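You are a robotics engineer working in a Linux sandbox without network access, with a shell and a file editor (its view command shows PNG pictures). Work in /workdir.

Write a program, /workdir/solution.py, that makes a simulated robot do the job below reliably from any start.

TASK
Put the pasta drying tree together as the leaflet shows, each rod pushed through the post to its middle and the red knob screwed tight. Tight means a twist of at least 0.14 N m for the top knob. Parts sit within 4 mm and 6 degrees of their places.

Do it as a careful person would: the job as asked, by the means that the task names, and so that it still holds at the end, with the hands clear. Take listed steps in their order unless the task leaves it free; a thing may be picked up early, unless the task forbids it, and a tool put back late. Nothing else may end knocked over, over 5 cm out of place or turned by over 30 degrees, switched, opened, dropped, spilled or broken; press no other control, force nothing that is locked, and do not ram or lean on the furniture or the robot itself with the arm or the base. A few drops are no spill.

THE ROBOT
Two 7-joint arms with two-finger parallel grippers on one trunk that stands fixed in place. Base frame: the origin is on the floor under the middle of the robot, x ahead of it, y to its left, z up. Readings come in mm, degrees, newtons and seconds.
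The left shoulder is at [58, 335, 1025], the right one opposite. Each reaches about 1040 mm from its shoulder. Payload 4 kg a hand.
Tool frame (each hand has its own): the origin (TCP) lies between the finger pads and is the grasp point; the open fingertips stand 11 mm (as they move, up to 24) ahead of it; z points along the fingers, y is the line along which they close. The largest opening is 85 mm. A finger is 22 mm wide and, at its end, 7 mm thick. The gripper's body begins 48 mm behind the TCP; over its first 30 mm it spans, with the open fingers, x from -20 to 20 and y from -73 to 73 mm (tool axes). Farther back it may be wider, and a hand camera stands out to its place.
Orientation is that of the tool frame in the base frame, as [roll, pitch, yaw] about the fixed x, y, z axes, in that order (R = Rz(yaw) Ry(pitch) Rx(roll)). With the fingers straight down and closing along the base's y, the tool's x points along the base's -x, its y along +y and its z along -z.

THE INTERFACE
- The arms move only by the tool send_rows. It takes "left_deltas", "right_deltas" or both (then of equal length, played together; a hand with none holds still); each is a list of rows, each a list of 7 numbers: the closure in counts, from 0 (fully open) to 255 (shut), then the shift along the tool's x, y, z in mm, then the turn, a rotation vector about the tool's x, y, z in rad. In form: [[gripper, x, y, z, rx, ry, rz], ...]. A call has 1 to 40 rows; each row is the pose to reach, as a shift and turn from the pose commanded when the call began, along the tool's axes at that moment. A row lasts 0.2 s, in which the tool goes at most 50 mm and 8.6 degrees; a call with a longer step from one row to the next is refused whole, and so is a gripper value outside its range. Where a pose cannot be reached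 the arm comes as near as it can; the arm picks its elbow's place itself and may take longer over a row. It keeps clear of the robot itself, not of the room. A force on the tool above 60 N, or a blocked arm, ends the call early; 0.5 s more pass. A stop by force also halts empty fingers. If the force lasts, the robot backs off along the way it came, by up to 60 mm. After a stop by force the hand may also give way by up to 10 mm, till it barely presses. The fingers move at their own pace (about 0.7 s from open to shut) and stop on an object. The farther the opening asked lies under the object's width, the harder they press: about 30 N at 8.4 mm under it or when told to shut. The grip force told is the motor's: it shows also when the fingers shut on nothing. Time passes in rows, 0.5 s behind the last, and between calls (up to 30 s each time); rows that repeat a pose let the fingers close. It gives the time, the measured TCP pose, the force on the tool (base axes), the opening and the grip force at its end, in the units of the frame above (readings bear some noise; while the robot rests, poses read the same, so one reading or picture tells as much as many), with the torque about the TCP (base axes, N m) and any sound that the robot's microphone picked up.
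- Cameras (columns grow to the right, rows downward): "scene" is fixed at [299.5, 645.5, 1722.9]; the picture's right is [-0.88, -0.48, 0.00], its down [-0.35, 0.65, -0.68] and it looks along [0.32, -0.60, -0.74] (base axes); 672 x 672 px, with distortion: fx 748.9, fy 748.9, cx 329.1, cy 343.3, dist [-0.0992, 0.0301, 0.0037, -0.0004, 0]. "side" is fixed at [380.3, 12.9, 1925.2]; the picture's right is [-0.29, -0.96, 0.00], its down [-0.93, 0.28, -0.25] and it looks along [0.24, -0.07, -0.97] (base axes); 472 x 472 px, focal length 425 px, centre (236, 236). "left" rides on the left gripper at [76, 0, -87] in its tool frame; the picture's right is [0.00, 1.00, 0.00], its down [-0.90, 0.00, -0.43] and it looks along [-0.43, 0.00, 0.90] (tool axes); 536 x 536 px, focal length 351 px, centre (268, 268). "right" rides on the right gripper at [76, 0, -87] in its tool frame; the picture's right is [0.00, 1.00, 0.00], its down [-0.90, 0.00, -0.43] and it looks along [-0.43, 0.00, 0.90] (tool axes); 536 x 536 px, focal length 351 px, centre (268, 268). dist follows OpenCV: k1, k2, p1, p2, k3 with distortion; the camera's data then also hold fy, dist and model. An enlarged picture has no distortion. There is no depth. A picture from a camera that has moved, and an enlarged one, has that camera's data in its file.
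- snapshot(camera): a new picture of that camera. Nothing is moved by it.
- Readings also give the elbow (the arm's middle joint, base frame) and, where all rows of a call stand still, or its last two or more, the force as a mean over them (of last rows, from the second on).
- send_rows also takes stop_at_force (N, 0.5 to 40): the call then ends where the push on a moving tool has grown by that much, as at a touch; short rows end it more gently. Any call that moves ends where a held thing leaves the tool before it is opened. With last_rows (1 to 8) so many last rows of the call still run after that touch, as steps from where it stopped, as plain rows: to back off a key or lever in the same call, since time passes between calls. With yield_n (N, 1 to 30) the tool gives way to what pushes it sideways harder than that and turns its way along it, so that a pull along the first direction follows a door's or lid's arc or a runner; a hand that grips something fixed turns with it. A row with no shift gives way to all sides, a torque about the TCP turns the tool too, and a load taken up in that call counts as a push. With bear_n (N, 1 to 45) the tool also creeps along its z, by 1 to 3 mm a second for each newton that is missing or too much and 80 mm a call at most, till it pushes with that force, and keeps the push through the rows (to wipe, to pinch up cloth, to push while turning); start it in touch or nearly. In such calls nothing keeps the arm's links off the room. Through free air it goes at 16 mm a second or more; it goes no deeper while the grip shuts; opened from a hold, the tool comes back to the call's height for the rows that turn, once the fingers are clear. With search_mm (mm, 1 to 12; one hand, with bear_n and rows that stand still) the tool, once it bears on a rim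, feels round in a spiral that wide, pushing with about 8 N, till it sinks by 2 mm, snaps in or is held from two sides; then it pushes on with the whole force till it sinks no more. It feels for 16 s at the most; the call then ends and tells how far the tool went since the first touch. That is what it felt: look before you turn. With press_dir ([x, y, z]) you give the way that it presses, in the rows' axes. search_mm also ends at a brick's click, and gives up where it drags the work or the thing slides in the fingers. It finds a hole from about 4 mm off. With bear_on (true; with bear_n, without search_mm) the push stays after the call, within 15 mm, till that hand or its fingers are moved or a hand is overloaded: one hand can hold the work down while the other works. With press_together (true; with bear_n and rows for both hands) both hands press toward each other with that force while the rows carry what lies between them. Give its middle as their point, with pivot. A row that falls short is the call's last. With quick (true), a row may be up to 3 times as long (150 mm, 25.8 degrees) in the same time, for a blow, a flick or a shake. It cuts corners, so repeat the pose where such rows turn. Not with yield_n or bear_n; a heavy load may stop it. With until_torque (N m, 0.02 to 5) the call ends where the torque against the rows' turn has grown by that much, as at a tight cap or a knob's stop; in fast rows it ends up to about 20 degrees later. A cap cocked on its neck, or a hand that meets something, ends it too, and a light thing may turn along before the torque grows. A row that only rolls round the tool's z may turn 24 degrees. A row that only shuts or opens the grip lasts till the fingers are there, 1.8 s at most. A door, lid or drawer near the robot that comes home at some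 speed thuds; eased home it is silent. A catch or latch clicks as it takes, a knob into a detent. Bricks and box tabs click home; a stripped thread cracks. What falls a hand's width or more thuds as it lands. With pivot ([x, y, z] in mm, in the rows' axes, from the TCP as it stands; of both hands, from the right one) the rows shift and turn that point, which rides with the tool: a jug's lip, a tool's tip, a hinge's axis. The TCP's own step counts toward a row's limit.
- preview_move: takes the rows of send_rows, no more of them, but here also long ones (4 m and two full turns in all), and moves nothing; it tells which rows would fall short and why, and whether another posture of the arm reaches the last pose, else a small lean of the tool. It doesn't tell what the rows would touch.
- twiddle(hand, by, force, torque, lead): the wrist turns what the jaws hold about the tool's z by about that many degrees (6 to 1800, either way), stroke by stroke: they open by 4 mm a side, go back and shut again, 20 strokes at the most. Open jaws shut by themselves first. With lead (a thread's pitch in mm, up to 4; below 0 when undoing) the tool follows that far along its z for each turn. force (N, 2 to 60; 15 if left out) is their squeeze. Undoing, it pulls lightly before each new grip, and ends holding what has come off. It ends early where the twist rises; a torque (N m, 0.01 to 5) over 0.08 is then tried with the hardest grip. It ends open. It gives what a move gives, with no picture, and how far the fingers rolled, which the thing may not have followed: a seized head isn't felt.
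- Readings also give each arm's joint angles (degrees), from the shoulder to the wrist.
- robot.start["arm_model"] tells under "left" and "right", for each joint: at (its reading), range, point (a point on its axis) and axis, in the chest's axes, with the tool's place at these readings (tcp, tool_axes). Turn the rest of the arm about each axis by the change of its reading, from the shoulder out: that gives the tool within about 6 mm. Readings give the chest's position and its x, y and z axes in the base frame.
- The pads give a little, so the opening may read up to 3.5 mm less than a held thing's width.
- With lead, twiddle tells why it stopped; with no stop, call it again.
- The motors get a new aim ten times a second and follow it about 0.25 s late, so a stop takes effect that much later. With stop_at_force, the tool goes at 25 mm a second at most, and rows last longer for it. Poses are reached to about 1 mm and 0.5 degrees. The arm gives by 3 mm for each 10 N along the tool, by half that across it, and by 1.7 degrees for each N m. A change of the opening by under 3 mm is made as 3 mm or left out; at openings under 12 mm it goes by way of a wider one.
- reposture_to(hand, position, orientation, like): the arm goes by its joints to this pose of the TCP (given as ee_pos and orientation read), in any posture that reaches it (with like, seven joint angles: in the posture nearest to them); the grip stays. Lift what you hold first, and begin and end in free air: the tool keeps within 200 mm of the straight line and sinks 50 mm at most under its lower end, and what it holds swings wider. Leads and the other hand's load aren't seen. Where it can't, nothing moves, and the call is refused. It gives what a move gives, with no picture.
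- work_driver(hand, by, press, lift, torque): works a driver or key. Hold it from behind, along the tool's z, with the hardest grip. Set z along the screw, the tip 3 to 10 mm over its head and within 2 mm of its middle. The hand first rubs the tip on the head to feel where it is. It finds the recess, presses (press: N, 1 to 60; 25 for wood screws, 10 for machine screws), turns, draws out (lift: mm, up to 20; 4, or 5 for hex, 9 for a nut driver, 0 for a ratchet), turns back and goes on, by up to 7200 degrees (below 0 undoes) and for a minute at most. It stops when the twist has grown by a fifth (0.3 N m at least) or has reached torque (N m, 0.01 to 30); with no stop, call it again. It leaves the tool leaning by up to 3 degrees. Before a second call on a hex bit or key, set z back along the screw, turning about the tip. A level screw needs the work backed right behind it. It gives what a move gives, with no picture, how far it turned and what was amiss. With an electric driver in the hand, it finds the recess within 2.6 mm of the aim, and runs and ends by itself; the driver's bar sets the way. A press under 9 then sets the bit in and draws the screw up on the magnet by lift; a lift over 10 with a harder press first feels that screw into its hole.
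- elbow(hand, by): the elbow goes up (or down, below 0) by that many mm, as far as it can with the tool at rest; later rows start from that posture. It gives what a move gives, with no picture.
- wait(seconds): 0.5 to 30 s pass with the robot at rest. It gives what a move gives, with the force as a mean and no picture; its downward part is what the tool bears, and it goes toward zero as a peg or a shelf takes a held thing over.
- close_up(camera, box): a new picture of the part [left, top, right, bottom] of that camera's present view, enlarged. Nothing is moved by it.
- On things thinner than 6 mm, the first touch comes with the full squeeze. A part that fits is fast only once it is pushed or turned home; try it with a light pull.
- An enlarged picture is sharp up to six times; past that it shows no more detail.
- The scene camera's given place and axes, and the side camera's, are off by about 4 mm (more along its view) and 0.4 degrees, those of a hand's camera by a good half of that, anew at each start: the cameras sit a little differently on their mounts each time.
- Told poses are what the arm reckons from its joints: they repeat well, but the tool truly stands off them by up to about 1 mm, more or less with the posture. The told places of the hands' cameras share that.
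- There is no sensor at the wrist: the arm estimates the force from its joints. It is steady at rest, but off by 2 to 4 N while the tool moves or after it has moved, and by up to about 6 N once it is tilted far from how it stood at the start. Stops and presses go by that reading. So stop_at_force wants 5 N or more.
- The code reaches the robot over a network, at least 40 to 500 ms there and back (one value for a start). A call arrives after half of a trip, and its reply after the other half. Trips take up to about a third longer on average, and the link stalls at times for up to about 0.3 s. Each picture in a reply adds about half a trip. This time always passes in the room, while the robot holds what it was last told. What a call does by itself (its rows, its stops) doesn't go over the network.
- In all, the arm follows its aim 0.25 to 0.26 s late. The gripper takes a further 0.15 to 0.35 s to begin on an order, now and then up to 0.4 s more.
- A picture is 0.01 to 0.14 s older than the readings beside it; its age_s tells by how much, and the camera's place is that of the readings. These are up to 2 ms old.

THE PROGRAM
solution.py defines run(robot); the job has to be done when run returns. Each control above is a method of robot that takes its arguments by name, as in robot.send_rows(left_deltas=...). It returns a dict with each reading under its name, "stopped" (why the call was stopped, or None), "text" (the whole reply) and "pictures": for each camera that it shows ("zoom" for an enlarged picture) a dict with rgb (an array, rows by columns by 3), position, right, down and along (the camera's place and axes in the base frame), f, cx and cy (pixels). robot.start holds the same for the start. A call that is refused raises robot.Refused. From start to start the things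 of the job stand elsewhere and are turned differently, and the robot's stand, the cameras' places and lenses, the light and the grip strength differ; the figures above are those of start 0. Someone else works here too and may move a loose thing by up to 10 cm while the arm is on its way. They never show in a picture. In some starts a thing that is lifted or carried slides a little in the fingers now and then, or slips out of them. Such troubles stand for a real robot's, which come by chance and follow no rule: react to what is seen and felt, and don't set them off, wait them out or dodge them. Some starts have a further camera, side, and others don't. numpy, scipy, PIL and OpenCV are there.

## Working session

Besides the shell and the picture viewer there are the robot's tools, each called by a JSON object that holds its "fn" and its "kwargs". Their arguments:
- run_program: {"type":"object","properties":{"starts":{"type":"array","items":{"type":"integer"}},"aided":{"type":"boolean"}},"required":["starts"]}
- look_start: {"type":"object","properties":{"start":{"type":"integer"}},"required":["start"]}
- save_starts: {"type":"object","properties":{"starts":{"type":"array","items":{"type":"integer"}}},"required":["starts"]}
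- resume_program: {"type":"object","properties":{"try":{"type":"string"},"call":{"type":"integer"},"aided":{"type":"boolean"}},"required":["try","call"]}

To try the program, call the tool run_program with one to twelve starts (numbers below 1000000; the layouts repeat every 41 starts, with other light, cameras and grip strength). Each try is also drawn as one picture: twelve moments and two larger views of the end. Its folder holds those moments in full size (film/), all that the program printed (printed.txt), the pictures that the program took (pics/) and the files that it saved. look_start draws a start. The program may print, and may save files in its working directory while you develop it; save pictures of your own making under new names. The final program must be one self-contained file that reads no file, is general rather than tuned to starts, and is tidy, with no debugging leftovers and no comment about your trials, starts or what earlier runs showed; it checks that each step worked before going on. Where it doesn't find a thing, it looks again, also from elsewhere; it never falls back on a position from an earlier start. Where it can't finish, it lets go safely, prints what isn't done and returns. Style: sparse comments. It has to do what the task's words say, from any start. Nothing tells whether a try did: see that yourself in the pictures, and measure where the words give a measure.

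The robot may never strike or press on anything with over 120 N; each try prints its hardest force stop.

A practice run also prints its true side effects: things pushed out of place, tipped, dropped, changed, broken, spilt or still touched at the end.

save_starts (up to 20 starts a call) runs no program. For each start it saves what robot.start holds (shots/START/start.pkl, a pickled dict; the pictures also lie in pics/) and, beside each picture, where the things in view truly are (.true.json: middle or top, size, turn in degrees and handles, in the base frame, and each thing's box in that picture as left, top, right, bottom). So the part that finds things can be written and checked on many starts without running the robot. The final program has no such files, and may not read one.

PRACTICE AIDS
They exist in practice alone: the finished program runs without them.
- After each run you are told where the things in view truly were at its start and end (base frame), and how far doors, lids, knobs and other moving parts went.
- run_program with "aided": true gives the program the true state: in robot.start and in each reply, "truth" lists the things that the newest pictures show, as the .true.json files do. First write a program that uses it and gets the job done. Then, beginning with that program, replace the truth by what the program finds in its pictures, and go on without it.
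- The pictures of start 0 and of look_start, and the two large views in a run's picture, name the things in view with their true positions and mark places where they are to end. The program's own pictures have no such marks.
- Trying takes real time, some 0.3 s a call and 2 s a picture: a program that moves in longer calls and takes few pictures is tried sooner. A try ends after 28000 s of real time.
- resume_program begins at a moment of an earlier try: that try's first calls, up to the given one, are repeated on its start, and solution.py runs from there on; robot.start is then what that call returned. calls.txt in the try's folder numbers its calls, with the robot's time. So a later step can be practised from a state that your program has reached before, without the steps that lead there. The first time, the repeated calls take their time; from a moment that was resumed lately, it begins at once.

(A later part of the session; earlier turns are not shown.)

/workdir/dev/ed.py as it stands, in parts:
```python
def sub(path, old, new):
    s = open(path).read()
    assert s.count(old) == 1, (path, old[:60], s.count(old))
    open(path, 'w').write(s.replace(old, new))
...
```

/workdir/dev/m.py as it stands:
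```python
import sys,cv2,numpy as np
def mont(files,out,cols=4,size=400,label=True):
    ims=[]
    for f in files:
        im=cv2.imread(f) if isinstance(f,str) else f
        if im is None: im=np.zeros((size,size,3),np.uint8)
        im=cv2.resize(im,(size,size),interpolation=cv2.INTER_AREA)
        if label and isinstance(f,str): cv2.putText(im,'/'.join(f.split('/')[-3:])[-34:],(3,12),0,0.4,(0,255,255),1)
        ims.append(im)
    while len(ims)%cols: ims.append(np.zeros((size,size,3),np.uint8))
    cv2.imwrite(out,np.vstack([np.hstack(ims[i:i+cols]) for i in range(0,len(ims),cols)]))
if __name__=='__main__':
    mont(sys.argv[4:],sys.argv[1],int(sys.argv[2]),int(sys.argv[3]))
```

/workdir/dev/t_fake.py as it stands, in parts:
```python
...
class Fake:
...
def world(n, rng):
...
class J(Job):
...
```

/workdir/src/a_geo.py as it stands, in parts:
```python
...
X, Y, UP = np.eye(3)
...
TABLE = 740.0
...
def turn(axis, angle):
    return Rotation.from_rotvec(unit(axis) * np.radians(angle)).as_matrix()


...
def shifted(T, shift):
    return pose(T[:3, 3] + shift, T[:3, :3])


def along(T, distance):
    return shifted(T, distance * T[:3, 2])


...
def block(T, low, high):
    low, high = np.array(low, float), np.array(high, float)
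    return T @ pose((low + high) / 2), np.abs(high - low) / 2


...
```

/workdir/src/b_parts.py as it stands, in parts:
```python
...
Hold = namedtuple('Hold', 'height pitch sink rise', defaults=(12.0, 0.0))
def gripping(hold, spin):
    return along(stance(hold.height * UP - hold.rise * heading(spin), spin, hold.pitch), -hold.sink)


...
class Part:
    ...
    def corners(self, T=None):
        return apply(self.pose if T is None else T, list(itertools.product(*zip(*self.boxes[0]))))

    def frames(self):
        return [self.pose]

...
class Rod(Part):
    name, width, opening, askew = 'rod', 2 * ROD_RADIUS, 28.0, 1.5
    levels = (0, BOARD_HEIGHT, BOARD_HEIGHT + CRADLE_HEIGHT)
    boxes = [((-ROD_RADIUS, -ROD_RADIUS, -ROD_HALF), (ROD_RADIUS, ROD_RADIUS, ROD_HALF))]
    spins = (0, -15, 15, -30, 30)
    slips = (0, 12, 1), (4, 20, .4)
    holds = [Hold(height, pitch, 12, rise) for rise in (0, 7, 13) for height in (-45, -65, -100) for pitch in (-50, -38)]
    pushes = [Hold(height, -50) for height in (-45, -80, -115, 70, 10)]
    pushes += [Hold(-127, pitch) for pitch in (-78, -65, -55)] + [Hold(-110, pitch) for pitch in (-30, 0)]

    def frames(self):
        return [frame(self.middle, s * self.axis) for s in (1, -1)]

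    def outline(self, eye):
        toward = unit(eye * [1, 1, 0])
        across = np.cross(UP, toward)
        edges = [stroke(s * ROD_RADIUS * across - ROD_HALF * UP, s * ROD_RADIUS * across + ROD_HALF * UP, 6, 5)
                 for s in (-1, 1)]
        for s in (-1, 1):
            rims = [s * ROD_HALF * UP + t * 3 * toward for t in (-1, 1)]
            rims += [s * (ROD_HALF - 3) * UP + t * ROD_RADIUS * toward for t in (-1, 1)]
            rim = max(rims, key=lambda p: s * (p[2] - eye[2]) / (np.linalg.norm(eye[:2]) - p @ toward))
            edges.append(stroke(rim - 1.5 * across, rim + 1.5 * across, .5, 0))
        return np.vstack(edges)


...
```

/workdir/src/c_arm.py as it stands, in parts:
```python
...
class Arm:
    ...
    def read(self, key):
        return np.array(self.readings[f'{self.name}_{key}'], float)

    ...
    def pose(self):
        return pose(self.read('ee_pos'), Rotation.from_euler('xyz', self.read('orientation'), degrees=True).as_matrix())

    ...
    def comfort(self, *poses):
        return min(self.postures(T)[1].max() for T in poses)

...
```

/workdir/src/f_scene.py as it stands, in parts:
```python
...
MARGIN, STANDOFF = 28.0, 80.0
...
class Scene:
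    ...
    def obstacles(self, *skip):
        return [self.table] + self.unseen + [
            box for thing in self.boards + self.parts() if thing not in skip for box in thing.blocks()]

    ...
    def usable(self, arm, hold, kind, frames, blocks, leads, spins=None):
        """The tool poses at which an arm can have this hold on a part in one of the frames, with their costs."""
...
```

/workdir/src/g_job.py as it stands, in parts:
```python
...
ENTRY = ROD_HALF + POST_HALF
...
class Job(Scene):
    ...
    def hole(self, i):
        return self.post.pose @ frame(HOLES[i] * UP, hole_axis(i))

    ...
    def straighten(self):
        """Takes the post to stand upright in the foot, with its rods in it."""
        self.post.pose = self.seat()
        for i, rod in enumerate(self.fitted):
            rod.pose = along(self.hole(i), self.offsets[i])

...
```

```bash
cd /workdir && cat dev/debug.py dev/t_fake.py dev/build.sh dev/ed.py; ls runs | tail -12
```

```text
# ---- dev hooks
import time as _t, traceback as _tb, json as _json
np.set_printoptions(precision=1, suppress=True, linewidth=200)
_LOG = open('log.txt', 'w')
_TRUTH = {}
_N = [0]
def log(*a):
    print(*a, file=_LOG, flush=True)
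def _draw(v, parts, tag):
    im = v.rgb[..., ::-1].astype(np.uint8).copy()
    for part in parts:
        if part is not None:
            p, n = v.edges(part, part.pose)
            for u in v.project(apply(part.pose, p)):
                cv2.circle(im, tuple((u * 16).astype(int).tolist()), 12, (0, 255, 0), -1, cv2.LINE_AA, 4)
    _N[0] += 1
    cv2.imwrite(f'v{_N[0]:03d}_{tag}.jpg', im)
def _err(part):
    name, c = {Foot: ('marble foot', -15), Post: ('drilled post', 131), Rod: ('drying rod', 0), Knob: ('top knob', 20)}[type(part)]
    ts = _TRUTH.get(name)
    if not ts: return ''
    return min((apply(part.pose, c * UP) - t['centre'] for t in ts), key=np.linalg.norm)
class _Spy:
    def __init__(s, r): s.r = r; s.start = r.start; s.Refused = r.Refused; s.calls = 0; s.time = 0; s.q = {}
    def __getattr__(s, k):
        f = getattr(s.r, k)
        def g(**kw):
            s.calls += 1
            try: rep = f(**kw)
            except s.Refused as e:
                log('  REFUSED', k, e); raise
            dt = rep.get('time', s.time) - s.time; s.time = rep.get('time', s.time)
            if k == 'reposture_to':
                q = np.array(rep[kw['hand'] + '_joint angles']); dq = np.abs(q - s.q.get(kw['hand'], q)).max()
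                s.note = f'dq {dq:.0f} dt {dt:.1f} miss {np.abs(q - kw["like"]).max():.0f}'
            for h in ('left', 'right'):
                if h + '_joint angles' in rep: s.q[h] = np.array(rep[h + '_joint angles'])
            if rep.get('truth'):
                _TRUTH.clear()
                for t in rep['truth']: _TRUTH.setdefault(t['name'], []).append(t)
            if k == 'preview_move':
                if 'fall short' in rep['text']: log('  preview', s.calls, rep['text'][:200].replace('\n', ' '))
            else:
                extra = [l for l in rep['text'].split('\n') if l and not l.startswith(('time', 'left_', 'right_', 'chest', 'left joints', 'right joints'))] if k not in ('snapshot', 'close_up') else []
                h = kw.get('hand') or ('left' if 'left_deltas' in kw else 'right')
                if extra or k == 'reposture_to' or 'until_torque' in kw or 'stop_at_force' in kw:
                    log(f'  {s.calls} {k[:4]} {h[0]}', rep.get(h + '_ee_pos'), 'F', rep.get(h + '_wrist_force'), 'M', rep.get(h + '_ft_torque'), rep.get(h + '_finger_gap'), np.round(rep.get(h + '_joint angles', [])).astype(int), ' '.join(extra)[:160], s.note if k == 'reposture_to' else '')
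            return rep
        return g
_views = []
def _wrap(cls, name, after=None):
    f = getattr(cls, name)
    def g(self, *a, **k):
        t0 = _t.process_time(); n = len(_views)
        try: r = f(self, *a, **k)
        except Trouble as e:
            log(f'!! {name} call {self.robot.calls} t={self.robot.time}: {e}')
            if after and name in ('gauge', 'grasp', 'measure_rods', 'knob_gap'): after(self, None, _views[n:], *a)
            raise
        except Exception:
            log(_tb.format_exc()); raise
        if name != 'travel': log(f'{name} call {self.robot.calls} t={self.robot.time} cpu {_t.process_time() - t0:.1f}', after(self, r, _views[n:], *a) if after else '')
        return r
    setattr(cls, name, g)
_look = Scene.look
def look(self, *a, **k):
    v = _look(self, *a, **k); _views.append(v)
    if len(_views) > 30: _views[-31] = None
    return v
Scene.look = look
_pol = polish
_SH = [None]
def polish(*a, **k):
    _SH[0] = r = _pol(*a, **k); return r
def _sh(): return np.round(100 * _SH[0]).astype(int).tolist()
import pickle as _pk
def _light(v):
    return dict(png=cv2.imencode('.png', v.rgb.astype(np.uint8))[1], lens=v.lens, camera=v.camera, tool=v.tool, name=v.arm.name,
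                screens=[(getattr(t, 'name', ''), id(t), b) for t, b in v.screens])
def _dump(tag, vs, parts, **k):
    _pk.dump(dict(views=[_light(v) for v in vs], parts=[(type(p).__name__, id(p), p.pose) for p in parts], truth=dict(_TRUTH), **k),
             open(f'd{_N[0]:03d}_{tag}.pkl', 'wb'))
def _unmoved(self, r, vs, arm, pts):
    for v in vs: _draw(v, [self.post, arm.held], 'unmoved')
    return f'{r} {_sh()} base {_err(self.post)} held {_err(arm.held)}'
def _gauge(self, r, vs, arm, base, pts):
    _dump('gauge', vs, [base, arm.held], prior=arm.pose @ self._grip, tool=arm.pose)
    for v in vs: _draw(v, [base, arm.held], 'gauge')
    return f'{[[round(100 * share(v, p, p.pose)) for v in vs] for p in (base, arm.held)]} base {_err(base)} held {_err(arm.held)} grip {twist_between(self._grip, arm.grip)} basetilt {tilt(base.pose):.1f}'
def _grasp(self, r, vs, plan):
    self._grip = plan.grip
    for v in vs: _draw(v, [plan.part], 'grasp')
    return f'{_sh()} {_err(plan.part)} gap {plan.arm.gap}'
def _plan(self, p, vs, *a):
    return p and f'{p.arm.name} {p.hold} cost {p.cost:.0f} at {p.part.middle} pick {bearing(p.pick[:3,2]):.0f}/{np.degrees(-np.arcsin(p.pick[2,2])):.0f} place {bearing(p.place[:3,2]):.0f}/{np.degrees(-np.arcsin(p.place[2,2])):.0f} roll {np.degrees(np.arcsin(p.place[2,1])):.0f}'
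def _ident(self, r, vs, views):
    for v in views: _draw(v, self.parts() + self.boards, 'survey')
    for v in vs: _draw(v, [self.knob], 'knob')
    return f'{bool(r)} foot {self.foot.middle} {bearing(self.foot.pose[:3,0]):.0f} post {self.post and self.post.middle} standing {self.standing} loose {len(self.loose)} odd {[r.middle for r in self.loose if abs(r.middle[2]-769)>.1]} fitted {len(self.fitted)} knob {self.knob and (self.knob.middle, round(tilt(self.knob.pose)), _err(self.knob))}'
def _meas(self, r, vs, arm, idx, *a):
    idx = [i for i in idx if i < len(self.fitted)]
    _dump('rods', vs, [self.post] + [self.fitted[i] for i in idx], idx=idx)
    for v in vs: _draw(v, [self.post] + [self.fitted[i] for i in idx], 'rods')
    return f'{_sh()} {np.array(self.offsets)} {[_err(self.fitted[i]) for i in idx]}'
def _gap(self, r, vs, arm):
    for v in vs: _draw(v, [self.post, self.knob], 'gap')
    return f'{_sh()} {r} {[(t["centre"], t["yaw"]) for t in _TRUTH.get("top knob", []) + _TRUTH.get("drilled post", [])]}'
def _watch(self, r, vs, arm, pts, course, *a):
    z = (arm.pose @ CAMERA)[:3, 2]
    return f'{arm.name} wanted {course:.0f} got {bearing(z):.0f}/{-np.degrees(np.arcsin(z[2])) - 11:.0f} q {np.round(arm.read("joint angles")).astype(int)}'
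_wrap(Job, 'gauge', _gauge); _wrap(Scene, 'grasp', _grasp); _wrap(Job, 'plan_for', _plan); _wrap(Job, 'identify', _ident)
_wrap(Job, 'unmoved', _unmoved); _wrap(Job, 'measure_rods', _meas); _wrap(Job, 'knob_gap', _gap); _wrap(Scene, 'watch', _watch)
_wrap(Job, 'widest_stroke', lambda s, r, v: (r[0].name, *r[1:]))
for _n in ('prepare', 'stand_post', 'thread_rod', 'place_knob', 'screw_knob', 'lay_out', 'let_go', 'check_rods'): _wrap(Job, _n)
def _quiet(name):
    f = getattr(Scene, name)
    def g(self, arm, *a, **k):
        t0 = _t.process_time(); r = f(self, arm, *a, **k)
        if not r or _t.process_time() - t0 > 1.5: log(f'  {name} {arm.name} {r} call {self.robot.calls} cpu {_t.process_time() - t0:.1f}')
        return r
    setattr(Scene, name, g)
for _n in ('glide', 'swing', 'reach'): _quiet(_n)
def _ft(self, r, vs, arm):
    if _N[0] % 5 == 0 or r: _draw(vs[0], [self.foot], 'foot')
    return f'{r} {_sh()} {bearing(self.foot.pose[:3, 0]):.1f} Mz {self.other(arm).read("ft_torque")[2]} {[t["yaw"] for t in _TRUTH.get("marble foot", [])]}'
_wrap(Job, 'foot_turned', _ft)
_wrap(Job, 'shift_rod', lambda s, r, v, i: f'{i}')
_wrap(Scene, 'travel')
_run = run
def run(robot):
    spy = _Spy(robot); _run(spy); print('time', spy.time, 'calls', spy.calls, 'cpu', round(_t.process_time()))
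"""Motion planning alone, with a kinematic stand-in for the robot and the true places."""
from off import *
import pickle, collections
class Fake:
    class Refused(Exception): pass
    def __init__(s, n):
        s.start = pickle.load(open(f'/workdir/shots/{n}/start.pkl', 'rb')); s.r = dict(s.start); s.t = 0; s.n = collections.Counter()
        s.arms = {k: Arm(s, k, s.r) for k in ('left', 'right')}; s.q = {k: a.joints for k, a in s.arms.items()}; s.T = {k: a.pose for k, a in s.arms.items()}
        s.worst = 99
    def out(s, k, text=''):
        T = s.T[k]; s.r.update({f'{k}_ee_pos': T[:3, 3], f'{k}_orientation': Rotation.from_matrix(T[:3, :3]).as_euler('xyz', degrees=True), f'{k}_joint angles': s.q[k],
            f'{k}_elbow': s.arms[k].links(s.q[k][None])[0][0, :3, 3], 'text': text, 'stopped': None}); return dict(s.r)
    def follow(s, kw, strict=False):
        k = 'left' if 'left_deltas' in kw else 'right'; q, T0, a = s.q[k], s.T[k], s.arms[k]; last = T0
        for row in kw[k + '_deltas']:
            T = nudged(T0, np.r_[row[1:4], np.degrees(row[4:])])
            for P in between(last, [T], 25, 3):
                J, c = a.postures(P); i = (np.linalg.norm(J - q, axis=1) + 2 * np.maximum(10 - c, 0)).argmin()
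                if c[i] < -25 or strict and np.abs(J[i] - q).max() > 60: return k, q, last, True
                q = J[i]
            last = T
        return k, q, last, False
    def preview_move(s, **kw):
        s.n['preview'] += 1; return dict(text='fall short' if s.follow(kw, True)[3] else '')
    def send_rows(s, **kw):
        k, s.q[k], s.T[k], short = s.follow(kw); s.n['rows'] += 1; rows = kw[k + '_deltas']; s.t += .7 + .2 * len(rows); s.n['short'] += short
        if short: import traceback; print('   short', k, [f.name + ':' + str(f.lineno) for f in traceback.extract_stack()[1:-2]], s.q[k].round(), s.T[k][:3, 3].round(), s.T[k][:3, 2].round(2))
        s.r[k + '_finger_gap'] = s.width if rows[-1][0] == 255 else (255 - rows[-1][0]) / 3
        return s.out(k, 'out of reach' * short)
    def reposture_to(s, hand, position, orientation, like):
        s.n['bend'] += 1; s.t += .8 + np.abs(s.q[hand] - like).max() / 20; s.q[hand] = np.array(like)
        s.T[hand] = pose(position, Rotation.from_euler('xyz', orientation, degrees=True).as_matrix()); return s.out(hand)
def world(n, rng):
    ts = json.load(open(f'/workdir/shots/{n}/pics/000_scene.true.json'))['things']; g = lambda k: [t for t in ts if k in t['name']]
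    f = g('foot')[0]; foot = Foot(pose((*f['centre'][:2], 770), turn(UP, f['yaw'] if rng is None else rng.uniform(0, 90))))
    boards = []
    for t in g('board'):
        T = pose((*t['centre'][:2], 750), turn(UP, t['yaw'] + 90)); boards.append(Board(frame(T[:3, 3], UP, np.sign(T[:3, 1] @ (T[:3, 3] - foot.middle)) * T[:3, 0])))
    rods = [Rod(frame(t['centre'], heading(t['yaw'] + 90))) for t in g('drying rod')]
    t = g('drilled')[0]; post = Post(along(frame(t['centre'], heading(t['yaw'] + 90)), -131))
    t = g('knob')[0]; knob = Knob(along(frame(t['centre'], turn(UP, t['yaw']) @ turn(X, t['tilt']) @ UP), -20))
    return foot, boards, rods, post, knob
class J(Job):
    def look(s, *a, **k): return None
    def identify(s, views):
        s.post, s.knob = s.post or s.W[3], s.knob or s.W[4]; s.loose = [r for r in s.W[2] if r not in s.fitted]
        if not hasattr(s, 'kseen'):
            s.kseen = 1; place = s.knob.middle; near = s.nearer_arm(place)
            for sw in (45, -45, 0): s.watch(near, s.knob.corners(), bearing(place - near.shoulder) + sw, 38, 270, s.boards + [s.knob])
        return True
    def gauge(s, *a): pass
    def unmoved(s, *a): return True
    def notice_post(s, v): s.standing = True; s.follow_post(); s.straighten(); return True
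    def measure_rods(s, arm, idx, reach=0):
        for i in idx: s.offsets[i] = 3.0 if i in s.jog else 0.0; s.jog.discard(i)
    def knob_gap(s, arm): s.knob.pose = frame(s.top() + 2 * UP, UP); s.kg = getattr(s, 'kg', 1.6) / 2; return s.kg
    def foot_turned(s, arm): return True
    def close_on(s, arm, part, *a): s.robot.width = part.width; return Job.close_on(s, arm, part, *a)
    def screw_knob(s): s.robot.width = 36; Job.screw_knob(s)
    def check_rods(s): s.jog = {0, 1, 6, 7}; Job.check_rods(s)
    def move(s, arm, *a, **k):
        t = time.process_time(); r = Job.move(s, arm, *a, **k); s.robot.n['nomove'] += not bool(r); s.robot.worst = min(s.robot.worst, (175 - np.abs(arm.joints[[0, 2, 4, 6]])).min())
        return r
import off
off.refit = lambda *a: [1]
off.calibrate = lambda *a: None
for n in map(int, sys.argv[2:]):
    rng = np.random.default_rng([n, int(sys.argv[1])]) if int(sys.argv[1]) else None
    r = Fake(n); job = J(r); job.W = world(n, rng); job.jog = set(); t0 = time.process_time()
    off.find_foot = lambda v: job.W[0]; off.find_boards = lambda v, f: job.W[1]
    steps = [job.prepare, job.ready_knob, job.stand_post] + [partial(job.fit_rod, i) for i in range(8)] + [job.fit_knob, job.check_rods, job.clear_hands]
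    notes = []
    for k, step in enumerate(steps):
        for attempt in range(3):
            try:
                if attempt: job.let_go(); job.survey()
                step(); break
            except Trouble as e: notes.append(f'{k}: {e}')
        else: notes.append('FAILED'); break
    print(n, job.foot.middle[:2], round(bearing(job.foot.pose[:3, 0]) % 90), f't {r.t:.0f} cpu {time.process_time() - t0:.0f}', dict(r.n), notes, flush=True)
#!/bin/bash
cd /workdir
python3 - "$@" <<'P'
import glob,sys
s='\n\n'.join(open(f).read() for f in sorted(glob.glob('src/[a-z]_*.py')))
for extra in sys.argv[1:]: s+=open(f'dev/{extra}.py').read()
compile(s,'solution.py','exec'); open('solution.py','w').write(s); print(len(s.split('\n')),'lines')
P
def sub(path, old, new):
    s = open(path).read()
    assert s.count(old) == 1, (path, old[:60], s.count(old))
    open(path, 'w').write(s.replace(old, new))
def cut(path, start, end, new):
    s = open(path).read()
    assert s.count(start) == 1, (path, start, s.count(start))
    a = s.index(start); b = s.index(end, a) if end else len(s)
    open(path, 'w').write(s[:a] + new + s[b:])
A, B, C, D, E, F, G = ('/workdir/src/%s.py' % n for n in 'a_geo b_parts c_arm d_vis e_find f_scene g_job'.split())
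DBG = '/workdir/dev/debug.py'
022_start16
022_start19
022_start3
022_start4
022_start52
022_start7
023_start3
024_start1
024_start15
024_start3
024_start7
025_start3
```

```bash
cd /workdir/dev && cat off.py && cat > t_hold.py <<'E'
from off import *
import pickle
exec(open('t_fake.py').read().split('import off')[0].split('"""',2)[2])
n=int(sys.argv[1])
r = Fake(n); job = J(r); W = world(n, None)
job.foot, job.boards, job.loose, job.post, job.knob = W
job.unseen=[]
job.standing=True
import collections
bad=0
for x,y,yaw in itertools.product((640,700,800),(-150,-100,-40,0),range(0,180,15)):
    job.foot.pose=pose((x,y,770),turn(UP,yaw))
    behind = max([x + 200] + [board.corners()[:, 0].max() + 20 for board in job.boards])
    job.unseen=[block(pose(job.foot.middle * Y), (behind, -330, 0), (behind + 300, 330, TABLE + 290))]
    job.fitted=[];job.offsets=[];job.straighten()
    res=[]
    for i in (0,1,7):
        job.fitted=[Rod(job.hole(k)) for k in range(i)];job.offsets=[0]*i;job.straighten()
        ways = Rod(job.hole(i)).frames()
        leads=[-(ENTRY + 30) * way[:3, 2] for way in ways]
        ok=[]
        for hold in Rod.holds:
            c=[p[0] for arm in job.arms for p in job.usable(arm,hold,Rod,ways,job.obstacles(*job.loose),leads)]
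            if c: ok.append((round(min(c)),tuple(hold)))
            if c and min(c)<-15: break
        res.append(min(ok) if ok else None)
    if any(r is None or r[0]>-12 for r in res): print(x,y,yaw,res,flush=True)
E
timeout 550 python3 t_hold.py 3
```

```text
import json,glob,os,sys,time
for f in sorted(glob.glob('/workdir/src/[a-z]_*.py')): exec(compile(open(f).read(),f,'exec'))
from m import mont
np.set_printoptions(precision=2,suppress=True,linewidth=170)
class FA:
    def __init__(s,name): s.name=name; s.mount=np.eye(4); s.pose=np.eye(4)
    def blocks(s): return placed(s.pose,hand_blocks(85))
def pic(path):
    c=json.load(open(path[:-4]+'.json')); c={k:(np.array(v) if isinstance(v,list) else v) for k,v in c.items()}
    c['rgb']=cv2.imread(path)[...,::-1].copy(); return c
def views(run):
    log=json.load(open(run+'/log.json')); P=[pic(p) for p in sorted(glob.glob(run+'/pics/*.png')) if '/000_' not in p]
    arms={n:FA(n) for n in('left','right')}; out=[]; T=[]
    for e in log:
        p=min(P,key=lambda p:np.abs(p['position']-e['pos']).sum()+abs(p['f']-e['f'])); a=arms[e['arm']]; a.pose=np.array(e['pose'])
        v=View(p,a,[a]); v.tag=e['tag']; out.append(v)
        for t in e['truth']:
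            if not any(u['name']==t['name'] and u['centre']==t['centre'] for u in T): T.append(t)
    return out,T
def draw(v,parts,k=1):
    im=cv2.resize(v.rgb[...,::-1].astype(np.uint8),None,fx=k,fy=k,interpolation=cv2.INTER_CUBIC)
    for part in parts:
        if part is None: continue
        p,n=v.edges(part,part.pose)
        for u in v.project(apply(part.pose,p)): cv2.circle(im,tuple((((u+.5)*k-.5)*16).astype(int).tolist()),12,(0,255,0),-1,cv2.LINE_AA,4)
    return im
640 -150 0 [(-37, (-45, -50, 12, 0)), (-6, (-65, -38, 12, 7)), (-19, (-45, -38, 12, 0))]
640 -150 15 [(-37, (-45, -50, 12, 0)), None, (-13, (-45, -38, 12, 7))]
640 -150 30 [(-26, (-45, -50, 12, 0)), (-1, (-45, -38, 12, 13)), (-16, (-45, -38, 12, 0))]
640 -150 90 [(-5, (-65, -38, 12, 7)), (-37, (-45, -50, 12, 0)), (-37, (-45, -50, 12, 0))]
640 -150 105 [None, (-37, (-45, -50, 12, 0)), (-37, (-45, -50, 12, 0))]
640 -150 120 [(0, (-45, -38, 12, 13)), (-26, (-45, -50, 12, 0)), (-32, (-45, -50, 12, 0))]
640 -100 15 [(-37, (-45, -50, 12, 0)), (5, (-45, -38, 12, 7)), (-16, (-45, -38, 12, 7))]
640 -100 30 [(-25, (-45, -50, 12, 0)), (3, (-45, -38, 12, 13)), (-15, (-45, -38, 12, 0))]
640 -100 105 [(6, (-45, -38, 12, 7)), (-37, (-45, -50, 12, 0)), (-37, (-45, -50, 12, 0))]
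640 -100 120 [(4, (-45, -38, 12, 7)), (-25, (-45, -50, 12, 0)), (-31, (-45, -50, 12, 0))]
640 -40 15 [(-37, (-45, -50, 12, 0)), (-5, (-65, -38, 12, 13)), (-20, (-45, -38, 12, 0))]
640 -40 30 [(-25, (-45, -50, 12, 0)), (6, (-45, -38, 12, 7)), (-17, (-45, -38, 12, 0))]
640 -40 60 [(-11, (-45, -38, 12, 13)), (-29, (-45, -50, 12, 0)), (-35, (-45, -50, 12, 0))]
640 -40 105 [(-5, (-45, -38, 12, 13)), (-37, (-45, -50, 12, 0)), (-37, (-45, -50, 12, 0))]
640 -40 120 [(6, (-45, -38, 12, 13)), (-26, (-45, -50, 12, 0)), (-31, (-45, -50, 12, 0))]
640 0 30 [(-27, (-45, -50, 12, 0)), (6, (-45, -38, 12, 13)), (-19, (-45, -38, 12, 0))]
640 0 60 [(7, (-45, -38, 12, 7)), (-27, (-45, -50, 12, 0)), (-33, (-45, -50, 12, 0))]
640 0 120 [(7, (-45, -38, 12, 7)), (-27, (-45, -50, 12, 0)), (-33, (-45, -50, 12, 0))]
640 0 150 [(-27, (-45, -50, 12, 0)), (6, (-45, -38, 12, 13)), (-19, (-45, -38, 12, 0))]
700 -150 15 [(-37, (-45, -50, 12, 0)), (6, (-45, -38, 12, 7)), (-19, (-45, -38, 12, 0))]
700 -150 105 [(7, (-45, -38, 12, 0)), (-37, (-45, -50, 12, 0)), (-37, (-45, -50, 12, 0))]
700 -100 15 [(-37, (-45, -50, 12, 0)), (-11, (-45, -38, 12, 13)), (-22, (-45, -38, 12, 0))]
700 -100 105 [(-3, (-45, -38, 12, 7)), (-37, (-45, -50, 12, 0)), (-37, (-45, -50, 12, 0))]
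```

```bash
cd /workdir/dev && python3 - <<'E'
from ed import *
sub(B,"""    holds = [Hold(height, pitch, 12, rise) for rise in (0, 7, 13) for height in (-45, -65, -100) for pitch in (-50, -38)]
""","""    holds = [Hold(height, pitch, 12, rise) for rise in (0, 7, 13) for height, pitch in (
        (-45, -50), (-45, -38), (-65, -50), (-65, -38), (-45, -24), (-65, -24), (-100, -50), (-100, -38))]
""")
E
sed -i 's/if c and min(c)<-15: break/if c and min(c)<-25: break/' t_hold.py; timeout 550 python3 t_hold.py 3
```

```text
640 -150 15 [(-37, (-45, -50, 12, 0)), (-1, (-45, -24, 12, 13)), (-25, (-45, -24, 12, 0))]
640 -150 105 [(0, (-45, -24, 12, 13)), (-37, (-45, -50, 12, 0)), (-37, (-45, -50, 12, 0))]
640 -150 120 [(-11, (-45, -24, 12, 7)), (-26, (-45, -50, 12, 0)), (-32, (-45, -50, 12, 0))]
640 -100 15 [(-37, (-45, -50, 12, 0)), (-8, (-45, -24, 12, 13)), (-28, (-45, -24, 12, 0))]
640 -100 30 [(-25, (-45, -50, 12, 0)), (-9, (-45, -24, 12, 7)), (-29, (-45, -24, 12, 0))]
640 -100 105 [(-7, (-45, -24, 12, 13)), (-37, (-45, -50, 12, 0)), (-37, (-45, -50, 12, 0))]
640 -100 120 [(-8, (-45, -24, 12, 7)), (-25, (-45, -50, 12, 0)), (-31, (-45, -50, 12, 0))]
640 -40 30 [(-25, (-45, -50, 12, 0)), (-8, (-45, -24, 12, 13)), (-31, (-45, -24, 12, 0))]
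640 -40 120 [(-7, (-45, -24, 12, 13)), (-26, (-45, -50, 12, 0)), (-31, (-45, -50, 12, 0))]
640 0 30 [(-27, (-45, -50, 12, 0)), (-8, (-45, -24, 12, 13)), (-34, (-45, -24, 12, 0))]
640 0 60 [(-7, (-45, -24, 12, 13)), (-27, (-45, -50, 12, 0)), (-33, (-45, -50, 12, 0))]
640 0 120 [(-7, (-45, -24, 12, 13)), (-27, (-45, -50, 12, 0)), (-33, (-45, -50, 12, 0))]
640 0 150 [(-27, (-45, -50, 12, 0)), (-8, (-45, -24, 12, 13)), (-34, (-45, -24, 12, 0))]
700 -150 15 [(-37, (-45, -50, 12, 0)), (-8, (-45, -24, 12, 13)), (-34, (-45, -24, 12, 0))]
700 -150 105 [(-7, (-45, -24, 12, 13)), (-37, (-45, -50, 12, 0)), (-37, (-45, -50, 12, 0))]
```

```bash
cd /workdir/dev && cat > t_hold2.py <<'E'
from off import *
import pickle
exec(open('t_fake.py').read().split('import off')[0].split('"""',2)[2])
n=3
r = Fake(n); job = J(r); W = world(n, None)
job.foot, job.boards, job.loose, job.post, job.knob = W
job.standing=True
for x,y,yaw in ((640,-100,15),(640,-150,15),(640,0,30)):
    job.foot.pose=pose((x,y,770),turn(UP,yaw))
    job.fitted=[];job.offsets=[];job.straighten()
    i=1
    for way in Rod(job.hole(i)).frames():
      lead=-(ENTRY+30)*way[:3,2]
      print(x,y,yaw,'way',way[:3,2])
      for arm in job.arms:
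        for pitch in (-50,-38,-24,-12):
          out=[]
          for spin in (-45,-30,-15,0,15,30,45):
            tool=way@gripping(Hold(-45,pitch),spin)
            path=[tool, shifted(tool, lead), along(tool, -STANDOFF)]
            out.append('/'.join(f'{arm.comfort(T):.0f}' for T in path))
          print('  ',arm.name,pitch,out)
E
python3 t_hold2.py
```

```text
640 -100 15 way [0.97 0.26 0.  ]
   left -50 ['19/-9/14', '14/-11/11', '8/-14/4', '-0/-19/-5', '-9/-25/-15', '-19/-30/-27', '-31/-37/-99']
   left -38 ['32/2/20', '25/-1/25', '15/-6/14', '4/-13/1', '-9/-21/-15', '-25/-30/-99', '-99/-99/-99']
   left -24 ['34/18/24', '35/13/39', '22/5/24', '7/-5/5', '-11/-17/-20', '-99/-32/-99', '-99/-99/-99']
   left -12 ['41/20/33', '41/24/47', '25/14/28', '7/0/5', '-99/-15/-99', '-99/-99/-99', '-99/-99/-99']
   right -50 ['18/-3/12', '19/-8/13', '15/-14/7', '12/-20/4', '11/-24/1', '11/-24/1', '12/-21/3']
   right -38 ['18/6/13', '30/2/27', '26/-4/21', '23/-9/17', '21/-12/15', '21/-12/15', '22/-10/17']
   right -24 ['15/11/10', '28/14/25', '40/9/40', '37/4/36', '35/2/34', '35/2/34', '37/4/36']
   right -12 ['11/13/4', '23/26/19', '36/20/33', '50/16/47', '50/14/52', '50/14/52', '51/16/54']
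640 -100 15 way [-0.97 -0.26 -0.  ]
   left -50 ['-99/-99/-99', '-99/-99/-99', '-99/-99/-99', '-99/-99/-99', '-99/-99/-99', '-99/-99/-99', '-99/-99/-99']
   left -38 ['-99/-99/-99', '-99/-99/-99', '-99/-99/-99', '-99/-99/-99', '-99/-99/-99', '-99/-99/-99', '-99/-99/-99']
   left -24 ['-99/-99/-99', '-99/-99/-99', '-99/-99/-99', '-99/-99/-99', '-99/-99/-99', '-99/-99/-99', '13/-99/3']
   left -12 ['-99/-99/-99', '-99/-99/-99', '-99/-99/-99', '-99/-99/-99', '-99/-99/-99', '25/-99/23', '32/-99/35']
   right -50 ['-99/-99/-99', '-99/-99/-99', '-99/-99/-99', '-99/-99/-99', '-99/-99/-99', '-99/-99/-99', '-99/-99/-99']
   right -38 ['-99/-99/-99', '-99/-99/-99', '-99/-99/-99', '-99/-99/-99', '-99/-99/-99', '-99/-99/-99', '-99/-99/-99']
   right -24 ['-99/-99/-99', '-99/-99/-99', '-99/-99/-99', '-99/-99/-99', '-99/-99/-99', '-99/-99/-99', '-99/-99/-99']
   right -12 ['-99/-99/-99', '-99/-99/-99', '-99/-99/-99', '-99/-99/-99', '-99/-99/-99', '-99/-99/-99', '-99/-99/-99']
640 -150 15 way [0.97 0.26 0.  ]
   left -50 ['13/-13/8', '7/-16/4', '-1/-20/-4', '-9/-25/-13', '-19/-31/-25', '-33/-38/-99', '-99/-99/-99']
   left -38 ['24/-4/24', '16/-7/16', '6/-12/5', '-6/-20/-9', '-21/-29/-27', '-99/-99/-99', '-99/-99/-99']
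   left -24 ['36/11/30', '25/5/30', '12/-3/14', '-4/-14/-6', '-99/-27/-99', '-99/-99/-99', '-99/-99/-99']
   left -12 ['42/24/38', '31/16/38', '15/5/18', '-6/-9/-10', '-99/-27/-99', '-99/-99/-99', '-99/-99/-99']
   right -50 ['17/-10/11', '13/-16/6', '10/-22/2', '9/-27/-0', '9/-27/-0', '10/-23/2', '13/-17/5']
   right -38 ['23/0/18', '24/-6/20', '21/-11/16', '19/-14/14', '19/-14/14', '20/-11/16', '23/-6/19']
   right -24 ['21/13/16', '35/7/32', '35/3/35', '34/1/33', '33/1/33', '35/3/34', '38/7/38']
   right -12 ['17/18/11', '29/19/26', '43/15/40', '48/13/50', '48/13/50', '49/15/52', '52/18/56']
640 -150 15 way [-0.97 -0.26 -0.  ]
   left -50 ['-99/-99/-99', '-99/-99/-99', '-99/-99/-99', '-99/-99/-99', '-99/-99/-99', '-99/-99/-99', '-99/-99/-99']
   left -38 ['-99/-99/-99', '-99/-99/-99', '-99/-99/-99', '-99/-99/-99', '-99/-99/-99', '-99/-99/-99', '-99/-99/-99']
   left -24 ['-99/-99/-99', '-99/-99/-99', '-99/-99/-99', '-99/-99/-99', '-99/-99/-99', '-99/-99/-99', '-99/-99/-99']
   left -12 ['-99/-99/-99', '-99/-99/-99', '-99/-99/-99', '-99/-99/-99', '-99/-99/-99', '13/-99/12', '32/-99/35']
   right -50 ['-99/-99/-99', '-99/-99/-99', '-99/-99/-99', '-99/-99/-99', '-99/-99/-99', '-99/-99/-99', '-99/-99/-99']
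   right -38 ['-99/-99/-99', '-99/-99/-99', '-99/-99/-99', '-99/-99/-99', '-99/-99/-99', '-99/-99/-99', '-99/-99/-99']
   right -24 ['-99/-99/-99', '-99/-99/-99', '-99/-99/-99', '-99/-99/-99', '-99/-99/-99', '-99/-99/-99', '-99/-99/-99']
   right -12 ['-99/-99/-99', '-99/-99/-99', '-1/-99/-99', '-1/-99/-99', '-99/-99/-99', '-99/-99/-99', '-99/-99/-99']
640 0 30 way [0.87 0.5  0.  ]
   left -50 ['16/-11/10', '15/-11/10', '11/-14/6', '5/-18/-1', '-3/-23/-11', '-12/-29/-22', '-23/-99/-99']
   left -38 ['26/-1/16', '27/-1/25', '20/-5/18', '11/-11/7', '0/-19/-8', '-14/-29/-99', '-99/-99/-99']
   left -24 ['25/15/15', '37/13/32', '31/7/31', '18/-1/15', '2/-13/-7', '-99/-29/-99', '-99/-99/-99']
   left -12 ['28/17/20', '41/26/37', '38/18/38', '22/6/19', '2/-8/-99', '-99/-99/-99', '-99/-99/-99']
   right -50 ['19/-6/13', '22/-10/13', '20/-13/11', '20/-14/10', '21/-13/11', '22/-10/14', '25/-5/18']
   right -38 ['17/5/11', '30/1/27', '31/-2/25', '30/-3/24', '31/-2/25', '33/1/28', '36/5/32']
   right -24 ['12/11/7', '24/14/22', '38/12/37', '46/11/44', '47/12/45', '49/15/48', '53/19/52']
   right -12 ['6/11/0', '18/26/14', '30/24/28', '41/23/41', '51/24/49', '57/27/52', '56/31/46']
640 0 30 way [-0.87 -0.5  -0.  ]
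   left -50 ['-99/-99/-99', '-99/-99/-99', '-99/-99/-99', '-99/-99/-99', '-99/-99/-99', '-99/-99/-99', '-99/-99/-99']
   left -38 ['-99/-99/-99', '-99/-99/-99', '-99/-99/-99', '-99/-99/-99', '-99/-99/-99', '-99/-99/-99', '22/-99/11']
   left -24 ['-99/-99/-99', '-99/-99/-99', '-99/-99/-99', '-99/-99/-99', '9/-99/-99', '38/-99/32', '32/-99/34']
   left -12 ['-99/-99/-99', '-99/-99/-99', '-99/-99/-99', '-99/-99/-99', '35/-99/28', '51/-99/49', '44/6/47']
   right -50 ['-99/-99/-99', '-99/-99/-99', '-99/-99/-99', '-99/-99/-99', '-99/-99/-99', '-99/-99/-99', '-99/-99/-99']
   right -38 ['-99/-99/-99', '-99/-99/-99', '-99/-99/-99', '-99/-99/-99', '-99/-99/-99', '-99/-99/-99', '-99/-99/-99']
   right -24 ['-99/-99/-99', '-99/-99/-99', '-99/-99/-99', '-99/-99/-99', '-99/-99/-99', '-99/-99/-99', '-99/-99/-99']
   right -12 ['-99/-99/-99', '-99/-99/-99', '-99/-99/-99', '-99/-99/-99', '-99/-99/-99', '-99/-99/-99', '-99/-99/-99']
```

```bash
cd /workdir/dev && python3 - <<'E'
from ed import *
sub(B,"(-45, -24), (-65, -24), (-100, -50), (-100, -38))]","(-45, -24), (-72, -24), (-100, -50), (-100, -38))]")
E
./build.sh debug; (for s in 1 2; do timeout 3000 python3 t_fake.py $s $(seq 0 19); done > fake12.txt 2>&1 &)
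```

```text
2022 lines
```

{"fn": "run_program", "kwargs": {"starts": [1,15,0,11], "aided": true}}

```text
start 1: the program ran to its end; ended at 939 s after 510 calls; force stops 0; side effects: none; picture: runs/026_start1/film.png
truly, at the start (base frame, mm): marble foot middle [735.0, -43.0, 755.0], turned -80.0 degrees; drilled post middle [687.0, 140.0, 766.0], turned -87.0 degrees; drying rod middle [677.0, 343.0, 769.0], turned -87.0 degrees; drying rod middle [679.0, 298.0, 769.0], turned -87.0 degrees; drying rod middle [681.0, 253.0, 769.0], turned -87.0 degrees; drying rod middle [683.0, 208.0, 769.0], turned -87.0 degrees; drying rod middle [696.0, -446.0, 769.0], turned -90.0 degrees; drying rod middle [697.0, -401.0, 769.0], turned -90.0 degrees; drying rod middle [697.0, -356.0, 769.0], turned -90.0 degrees; drying rod middle [697.0, -311.0, 769.0], turned -90.0 degrees; top knob middle [618.0, -192.0, 760.0], turned 102.0 degrees; rod board middle [697.0, -341.0, 755.0], turned -90.0 degrees; post board middle [682.0, 238.0, 755.0], turned -87.0 degrees
truly, at the end (base frame, mm): marble foot middle [735.0, -43.0, 755.0], turned -80.0 degrees; drilled post middle [735.0, -43.0, 877.0], turned -171.0 degrees; drying rod middle [735.0, -44.0, 970.0], turned -172.0 degrees; drying rod middle [735.0, -42.0, 930.0], turned -172.0 degrees; drying rod middle [735.0, -42.0, 890.0], turned -171.0 degrees; drying rod middle [735.0, -42.0, 850.0], turned -172.0 degrees; drying rod middle [735.0, -43.0, 870.0], turned -82.0 degrees; drying rod middle [736.0, -43.0, 950.0], turned -82.0 degrees; drying rod middle [735.0, -43.0, 910.0], turned -82.0 degrees; drying rod middle [735.0, -43.0, 830.0], turned -82.0 degrees; top knob middle [735.0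, -43.0, 1016.0], turned 87.0 degrees; rod board middle [697.0, -341.0, 755.0], turned -90.0 degrees
The tree is put together.
time 938.6 calls 510 cpu 40

start 15: the program ran to its end; ended at 1265 s after 633 calls; force stops 0; side effects: none; picture: runs/026_start15/film.png
truly, at the start (base frame, mm): marble foot middle [654.0, -17.0, 755.0], turned -94.0 degrees; drilled post middle [690.0, 136.0, 766.0], turned -93.0 degrees; drying rod middle [701.0, 339.0, 769.0], turned -93.0 degrees; drying rod middle [699.0, 294.0, 769.0], turned -93.0 degrees; drying rod middle [696.0, 249.0, 769.0], turned -93.0 degrees; drying rod middle [693.0, 204.0, 769.0], turned -93.0 degrees; drying rod middle [692.0, -438.0, 769.0], turned -92.0 degrees; drying rod middle [694.0, -393.0, 769.0], turned -92.0 degrees; drying rod middle [695.0, -348.0, 769.0], turned -92.0 degrees; drying rod middle [696.0, -303.0, 769.0], turned -92.0 degrees; top knob middle [714.0, -130.0, 760.0], turned -25.0 degrees; rod board middle [695.0, -333.0, 755.0], turned -92.0 degrees
truly, at the end (base frame, mm): marble foot middle [654.0, -17.0, 755.0], turned -95.0 degrees; drilled post middle [654.0, -17.0, 877.0], turned 174.0 degrees; drying rod middle [653.0, -17.0, 910.0], turned -95.0 degrees; drying rod middle [653.0, -17.0, 870.0], turned -96.0 degrees; drying rod middle [653.0, -18.0, 850.0], turned 175.0 degrees; drying rod middle [653.0, -17.0, 830.0], turned -95.0 degrees; drying rod middle [655.0, -17.0, 950.0], turned -95.0 degrees; drying rod middle [653.0, -18.0, 970.0], turned -6.0 degrees; drying rod middle [653.0, -17.0, 930.0], turned -5.0 degrees; drying rod middle [653.0, -18.0, 890.0], turned -5.0 degrees; top knob middle [654.0, -17.0, 1016.0],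 turned -177.0 degrees; rod board middle [695.0, -333.0, 755.0], turned -92.0 degrees
check the rods: rod 3 isn't to be seen in the post
The tree is put together.
time 1264.6 calls 633 cpu 63

start 0: the program ran to its end; ended at 1043 s after 595 calls; force stops 0; side effects: none; picture: runs/026_start0/film.png
truly, at the start (base frame, mm): marble foot middle [676.0, -66.0, 755.0], turned 89.0 degrees; drilled post middle [670.0, 135.0, 766.0], turned -97.0 degrees; drying rod middle [696.0, 336.0, 769.0], turned -97.0 degrees; drying rod middle [690.0, 292.0, 769.0], turned -97.0 degrees; drying rod middle [684.0, 247.0, 769.0], turned -97.0 degrees; drying rod middle [678.0, 202.0, 769.0], turned -97.0 degrees; drying rod middle [691.0, -425.0, 769.0], turned -90.0 degrees; drying rod middle [690.0, -380.0, 769.0], turned -90.0 degrees; drying rod middle [690.0, -335.0, 769.0], turned -90.0 degrees; drying rod middle [690.0, -290.0, 769.0], turned -90.0 degrees; top knob middle [788.0, -235.0, 770.0], turned 163.0 degrees; rod board middle [690.0, -320.0, 755.0], turned -90.0 degrees
truly, at the end (base frame, mm): marble foot middle [676.0, -66.0, 755.0], turned 89.0 degrees; drilled post middle [675.0, -67.0, 877.0], turned 179.0 degrees; drying rod middle [676.0, -67.0, 950.0], turned -91.0 degrees; drying rod middle [676.0, -66.0, 970.0], turned -2.0 degrees; drying rod middle [675.0, -65.0, 930.0], turned 178.0 degrees; drying rod middle [675.0, -65.0, 850.0], turned 178.0 degrees; drying rod middle [676.0, -65.0, 890.0], turned -2.0 degrees; drying rod middle [674.0, -67.0, 910.0], turned -91.0 degrees; drying rod middle [676.0, -67.0, 870.0], turned -92.0 degrees; drying rod middle [674.0, -67.0, 830.0], turned -91.0 degrees; top knob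 middle [675.0, -67.0, 1016.0], turned 163.0 degrees; rod board middle [690.0, -320.0, 755.0], turned -90.0 degrees
fit rod 7: the rod slipped out of the left hand
The tree is put together.
time 1042.6 calls 595 cpu 56

start 11: the program ran to its end; ended at 1042 s after 583 calls; force stops 0; side effects: none; picture: runs/026_start11/film.png
truly, at the start (base frame, mm): marble foot middle [652.0, -100.0, 755.0], turned 69.0 degrees; drilled post middle [699.0, 86.0, 766.0], turned -92.0 degrees; drying rod middle [706.0, 289.0, 769.0], turned -92.0 degrees; drying rod middle [704.0, 244.0, 769.0], turned -92.0 degrees; drying rod middle [702.0, 199.0, 769.0], turned -92.0 degrees; drying rod middle [701.0, 154.0, 769.0], turned -92.0 degrees; drying rod middle [669.0, -487.0, 769.0], turned -101.0 degrees; drying rod middle [678.0, -443.0, 769.0], turned -101.0 degrees; drying rod middle [686.0, -399.0, 769.0], turned -101.0 degrees; drying rod middle [695.0, -355.0, 769.0], turned -101.0 degrees; top knob middle [769.0, -162.0, 757.0], turned 107.0 degrees; rod board middle [689.0, -384.0, 755.0], turned -101.0 degrees; post board middle [702.0, 184.0, 755.0], turned -92.0 degrees
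truly, at the end (base frame, mm): marble foot middle [653.0, -101.0, 755.0], turned 54.0 degrees; drilled post middle [653.0, -101.0, 877.0], turned -127.0 degrees; drying rod middle [653.0, -101.0, 970.0], turned -127.0 degrees; drying rod middle [652.0, -100.0, 930.0], turned -126.0 degrees; drying rod middle [653.0, -101.0, 890.0], turned -126.0 degrees; drying rod middle [652.0, -100.0, 850.0], turned -127.0 degrees; drying rod middle [653.0, -102.0, 950.0], turned -35.0 degrees; drying rod middle [653.0, -102.0, 910.0], turned -36.0 degrees; drying rod middle [653.0, -101.0, 870.0], turned -36.0 degrees; drying rod middle [652.0, -103.0, 830.0], turned -37.0 degrees; top knob middle [653.0, -101.0, 1016.0], turned 162.0 degrees; rod board middle [689.0, -384.0, 755.0], turned -101.0 degrees
solution.py:1985: RuntimeWarning: invalid value encountered in arcsin
  return p and f'{p.arm.name} {p.hold} cost {p.cost:.0f} at {p.part.middle} pick {bearing(p.pick[:3,2]):.0f}/{np.degrees(-np.arcsin(p.pick[2,2])):.0f} place {bearing(p.place[:3,2]):.0f}/{np.degrees(-np.arcsin(p.place[2,2])):.0f} roll {np.degrees(np.arcsin(p.place[2,1])):.0f}'
screw the knob on: the post isn't where it should be
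The tree is put together.
time 1041.7 calls 583 cpu 48
```

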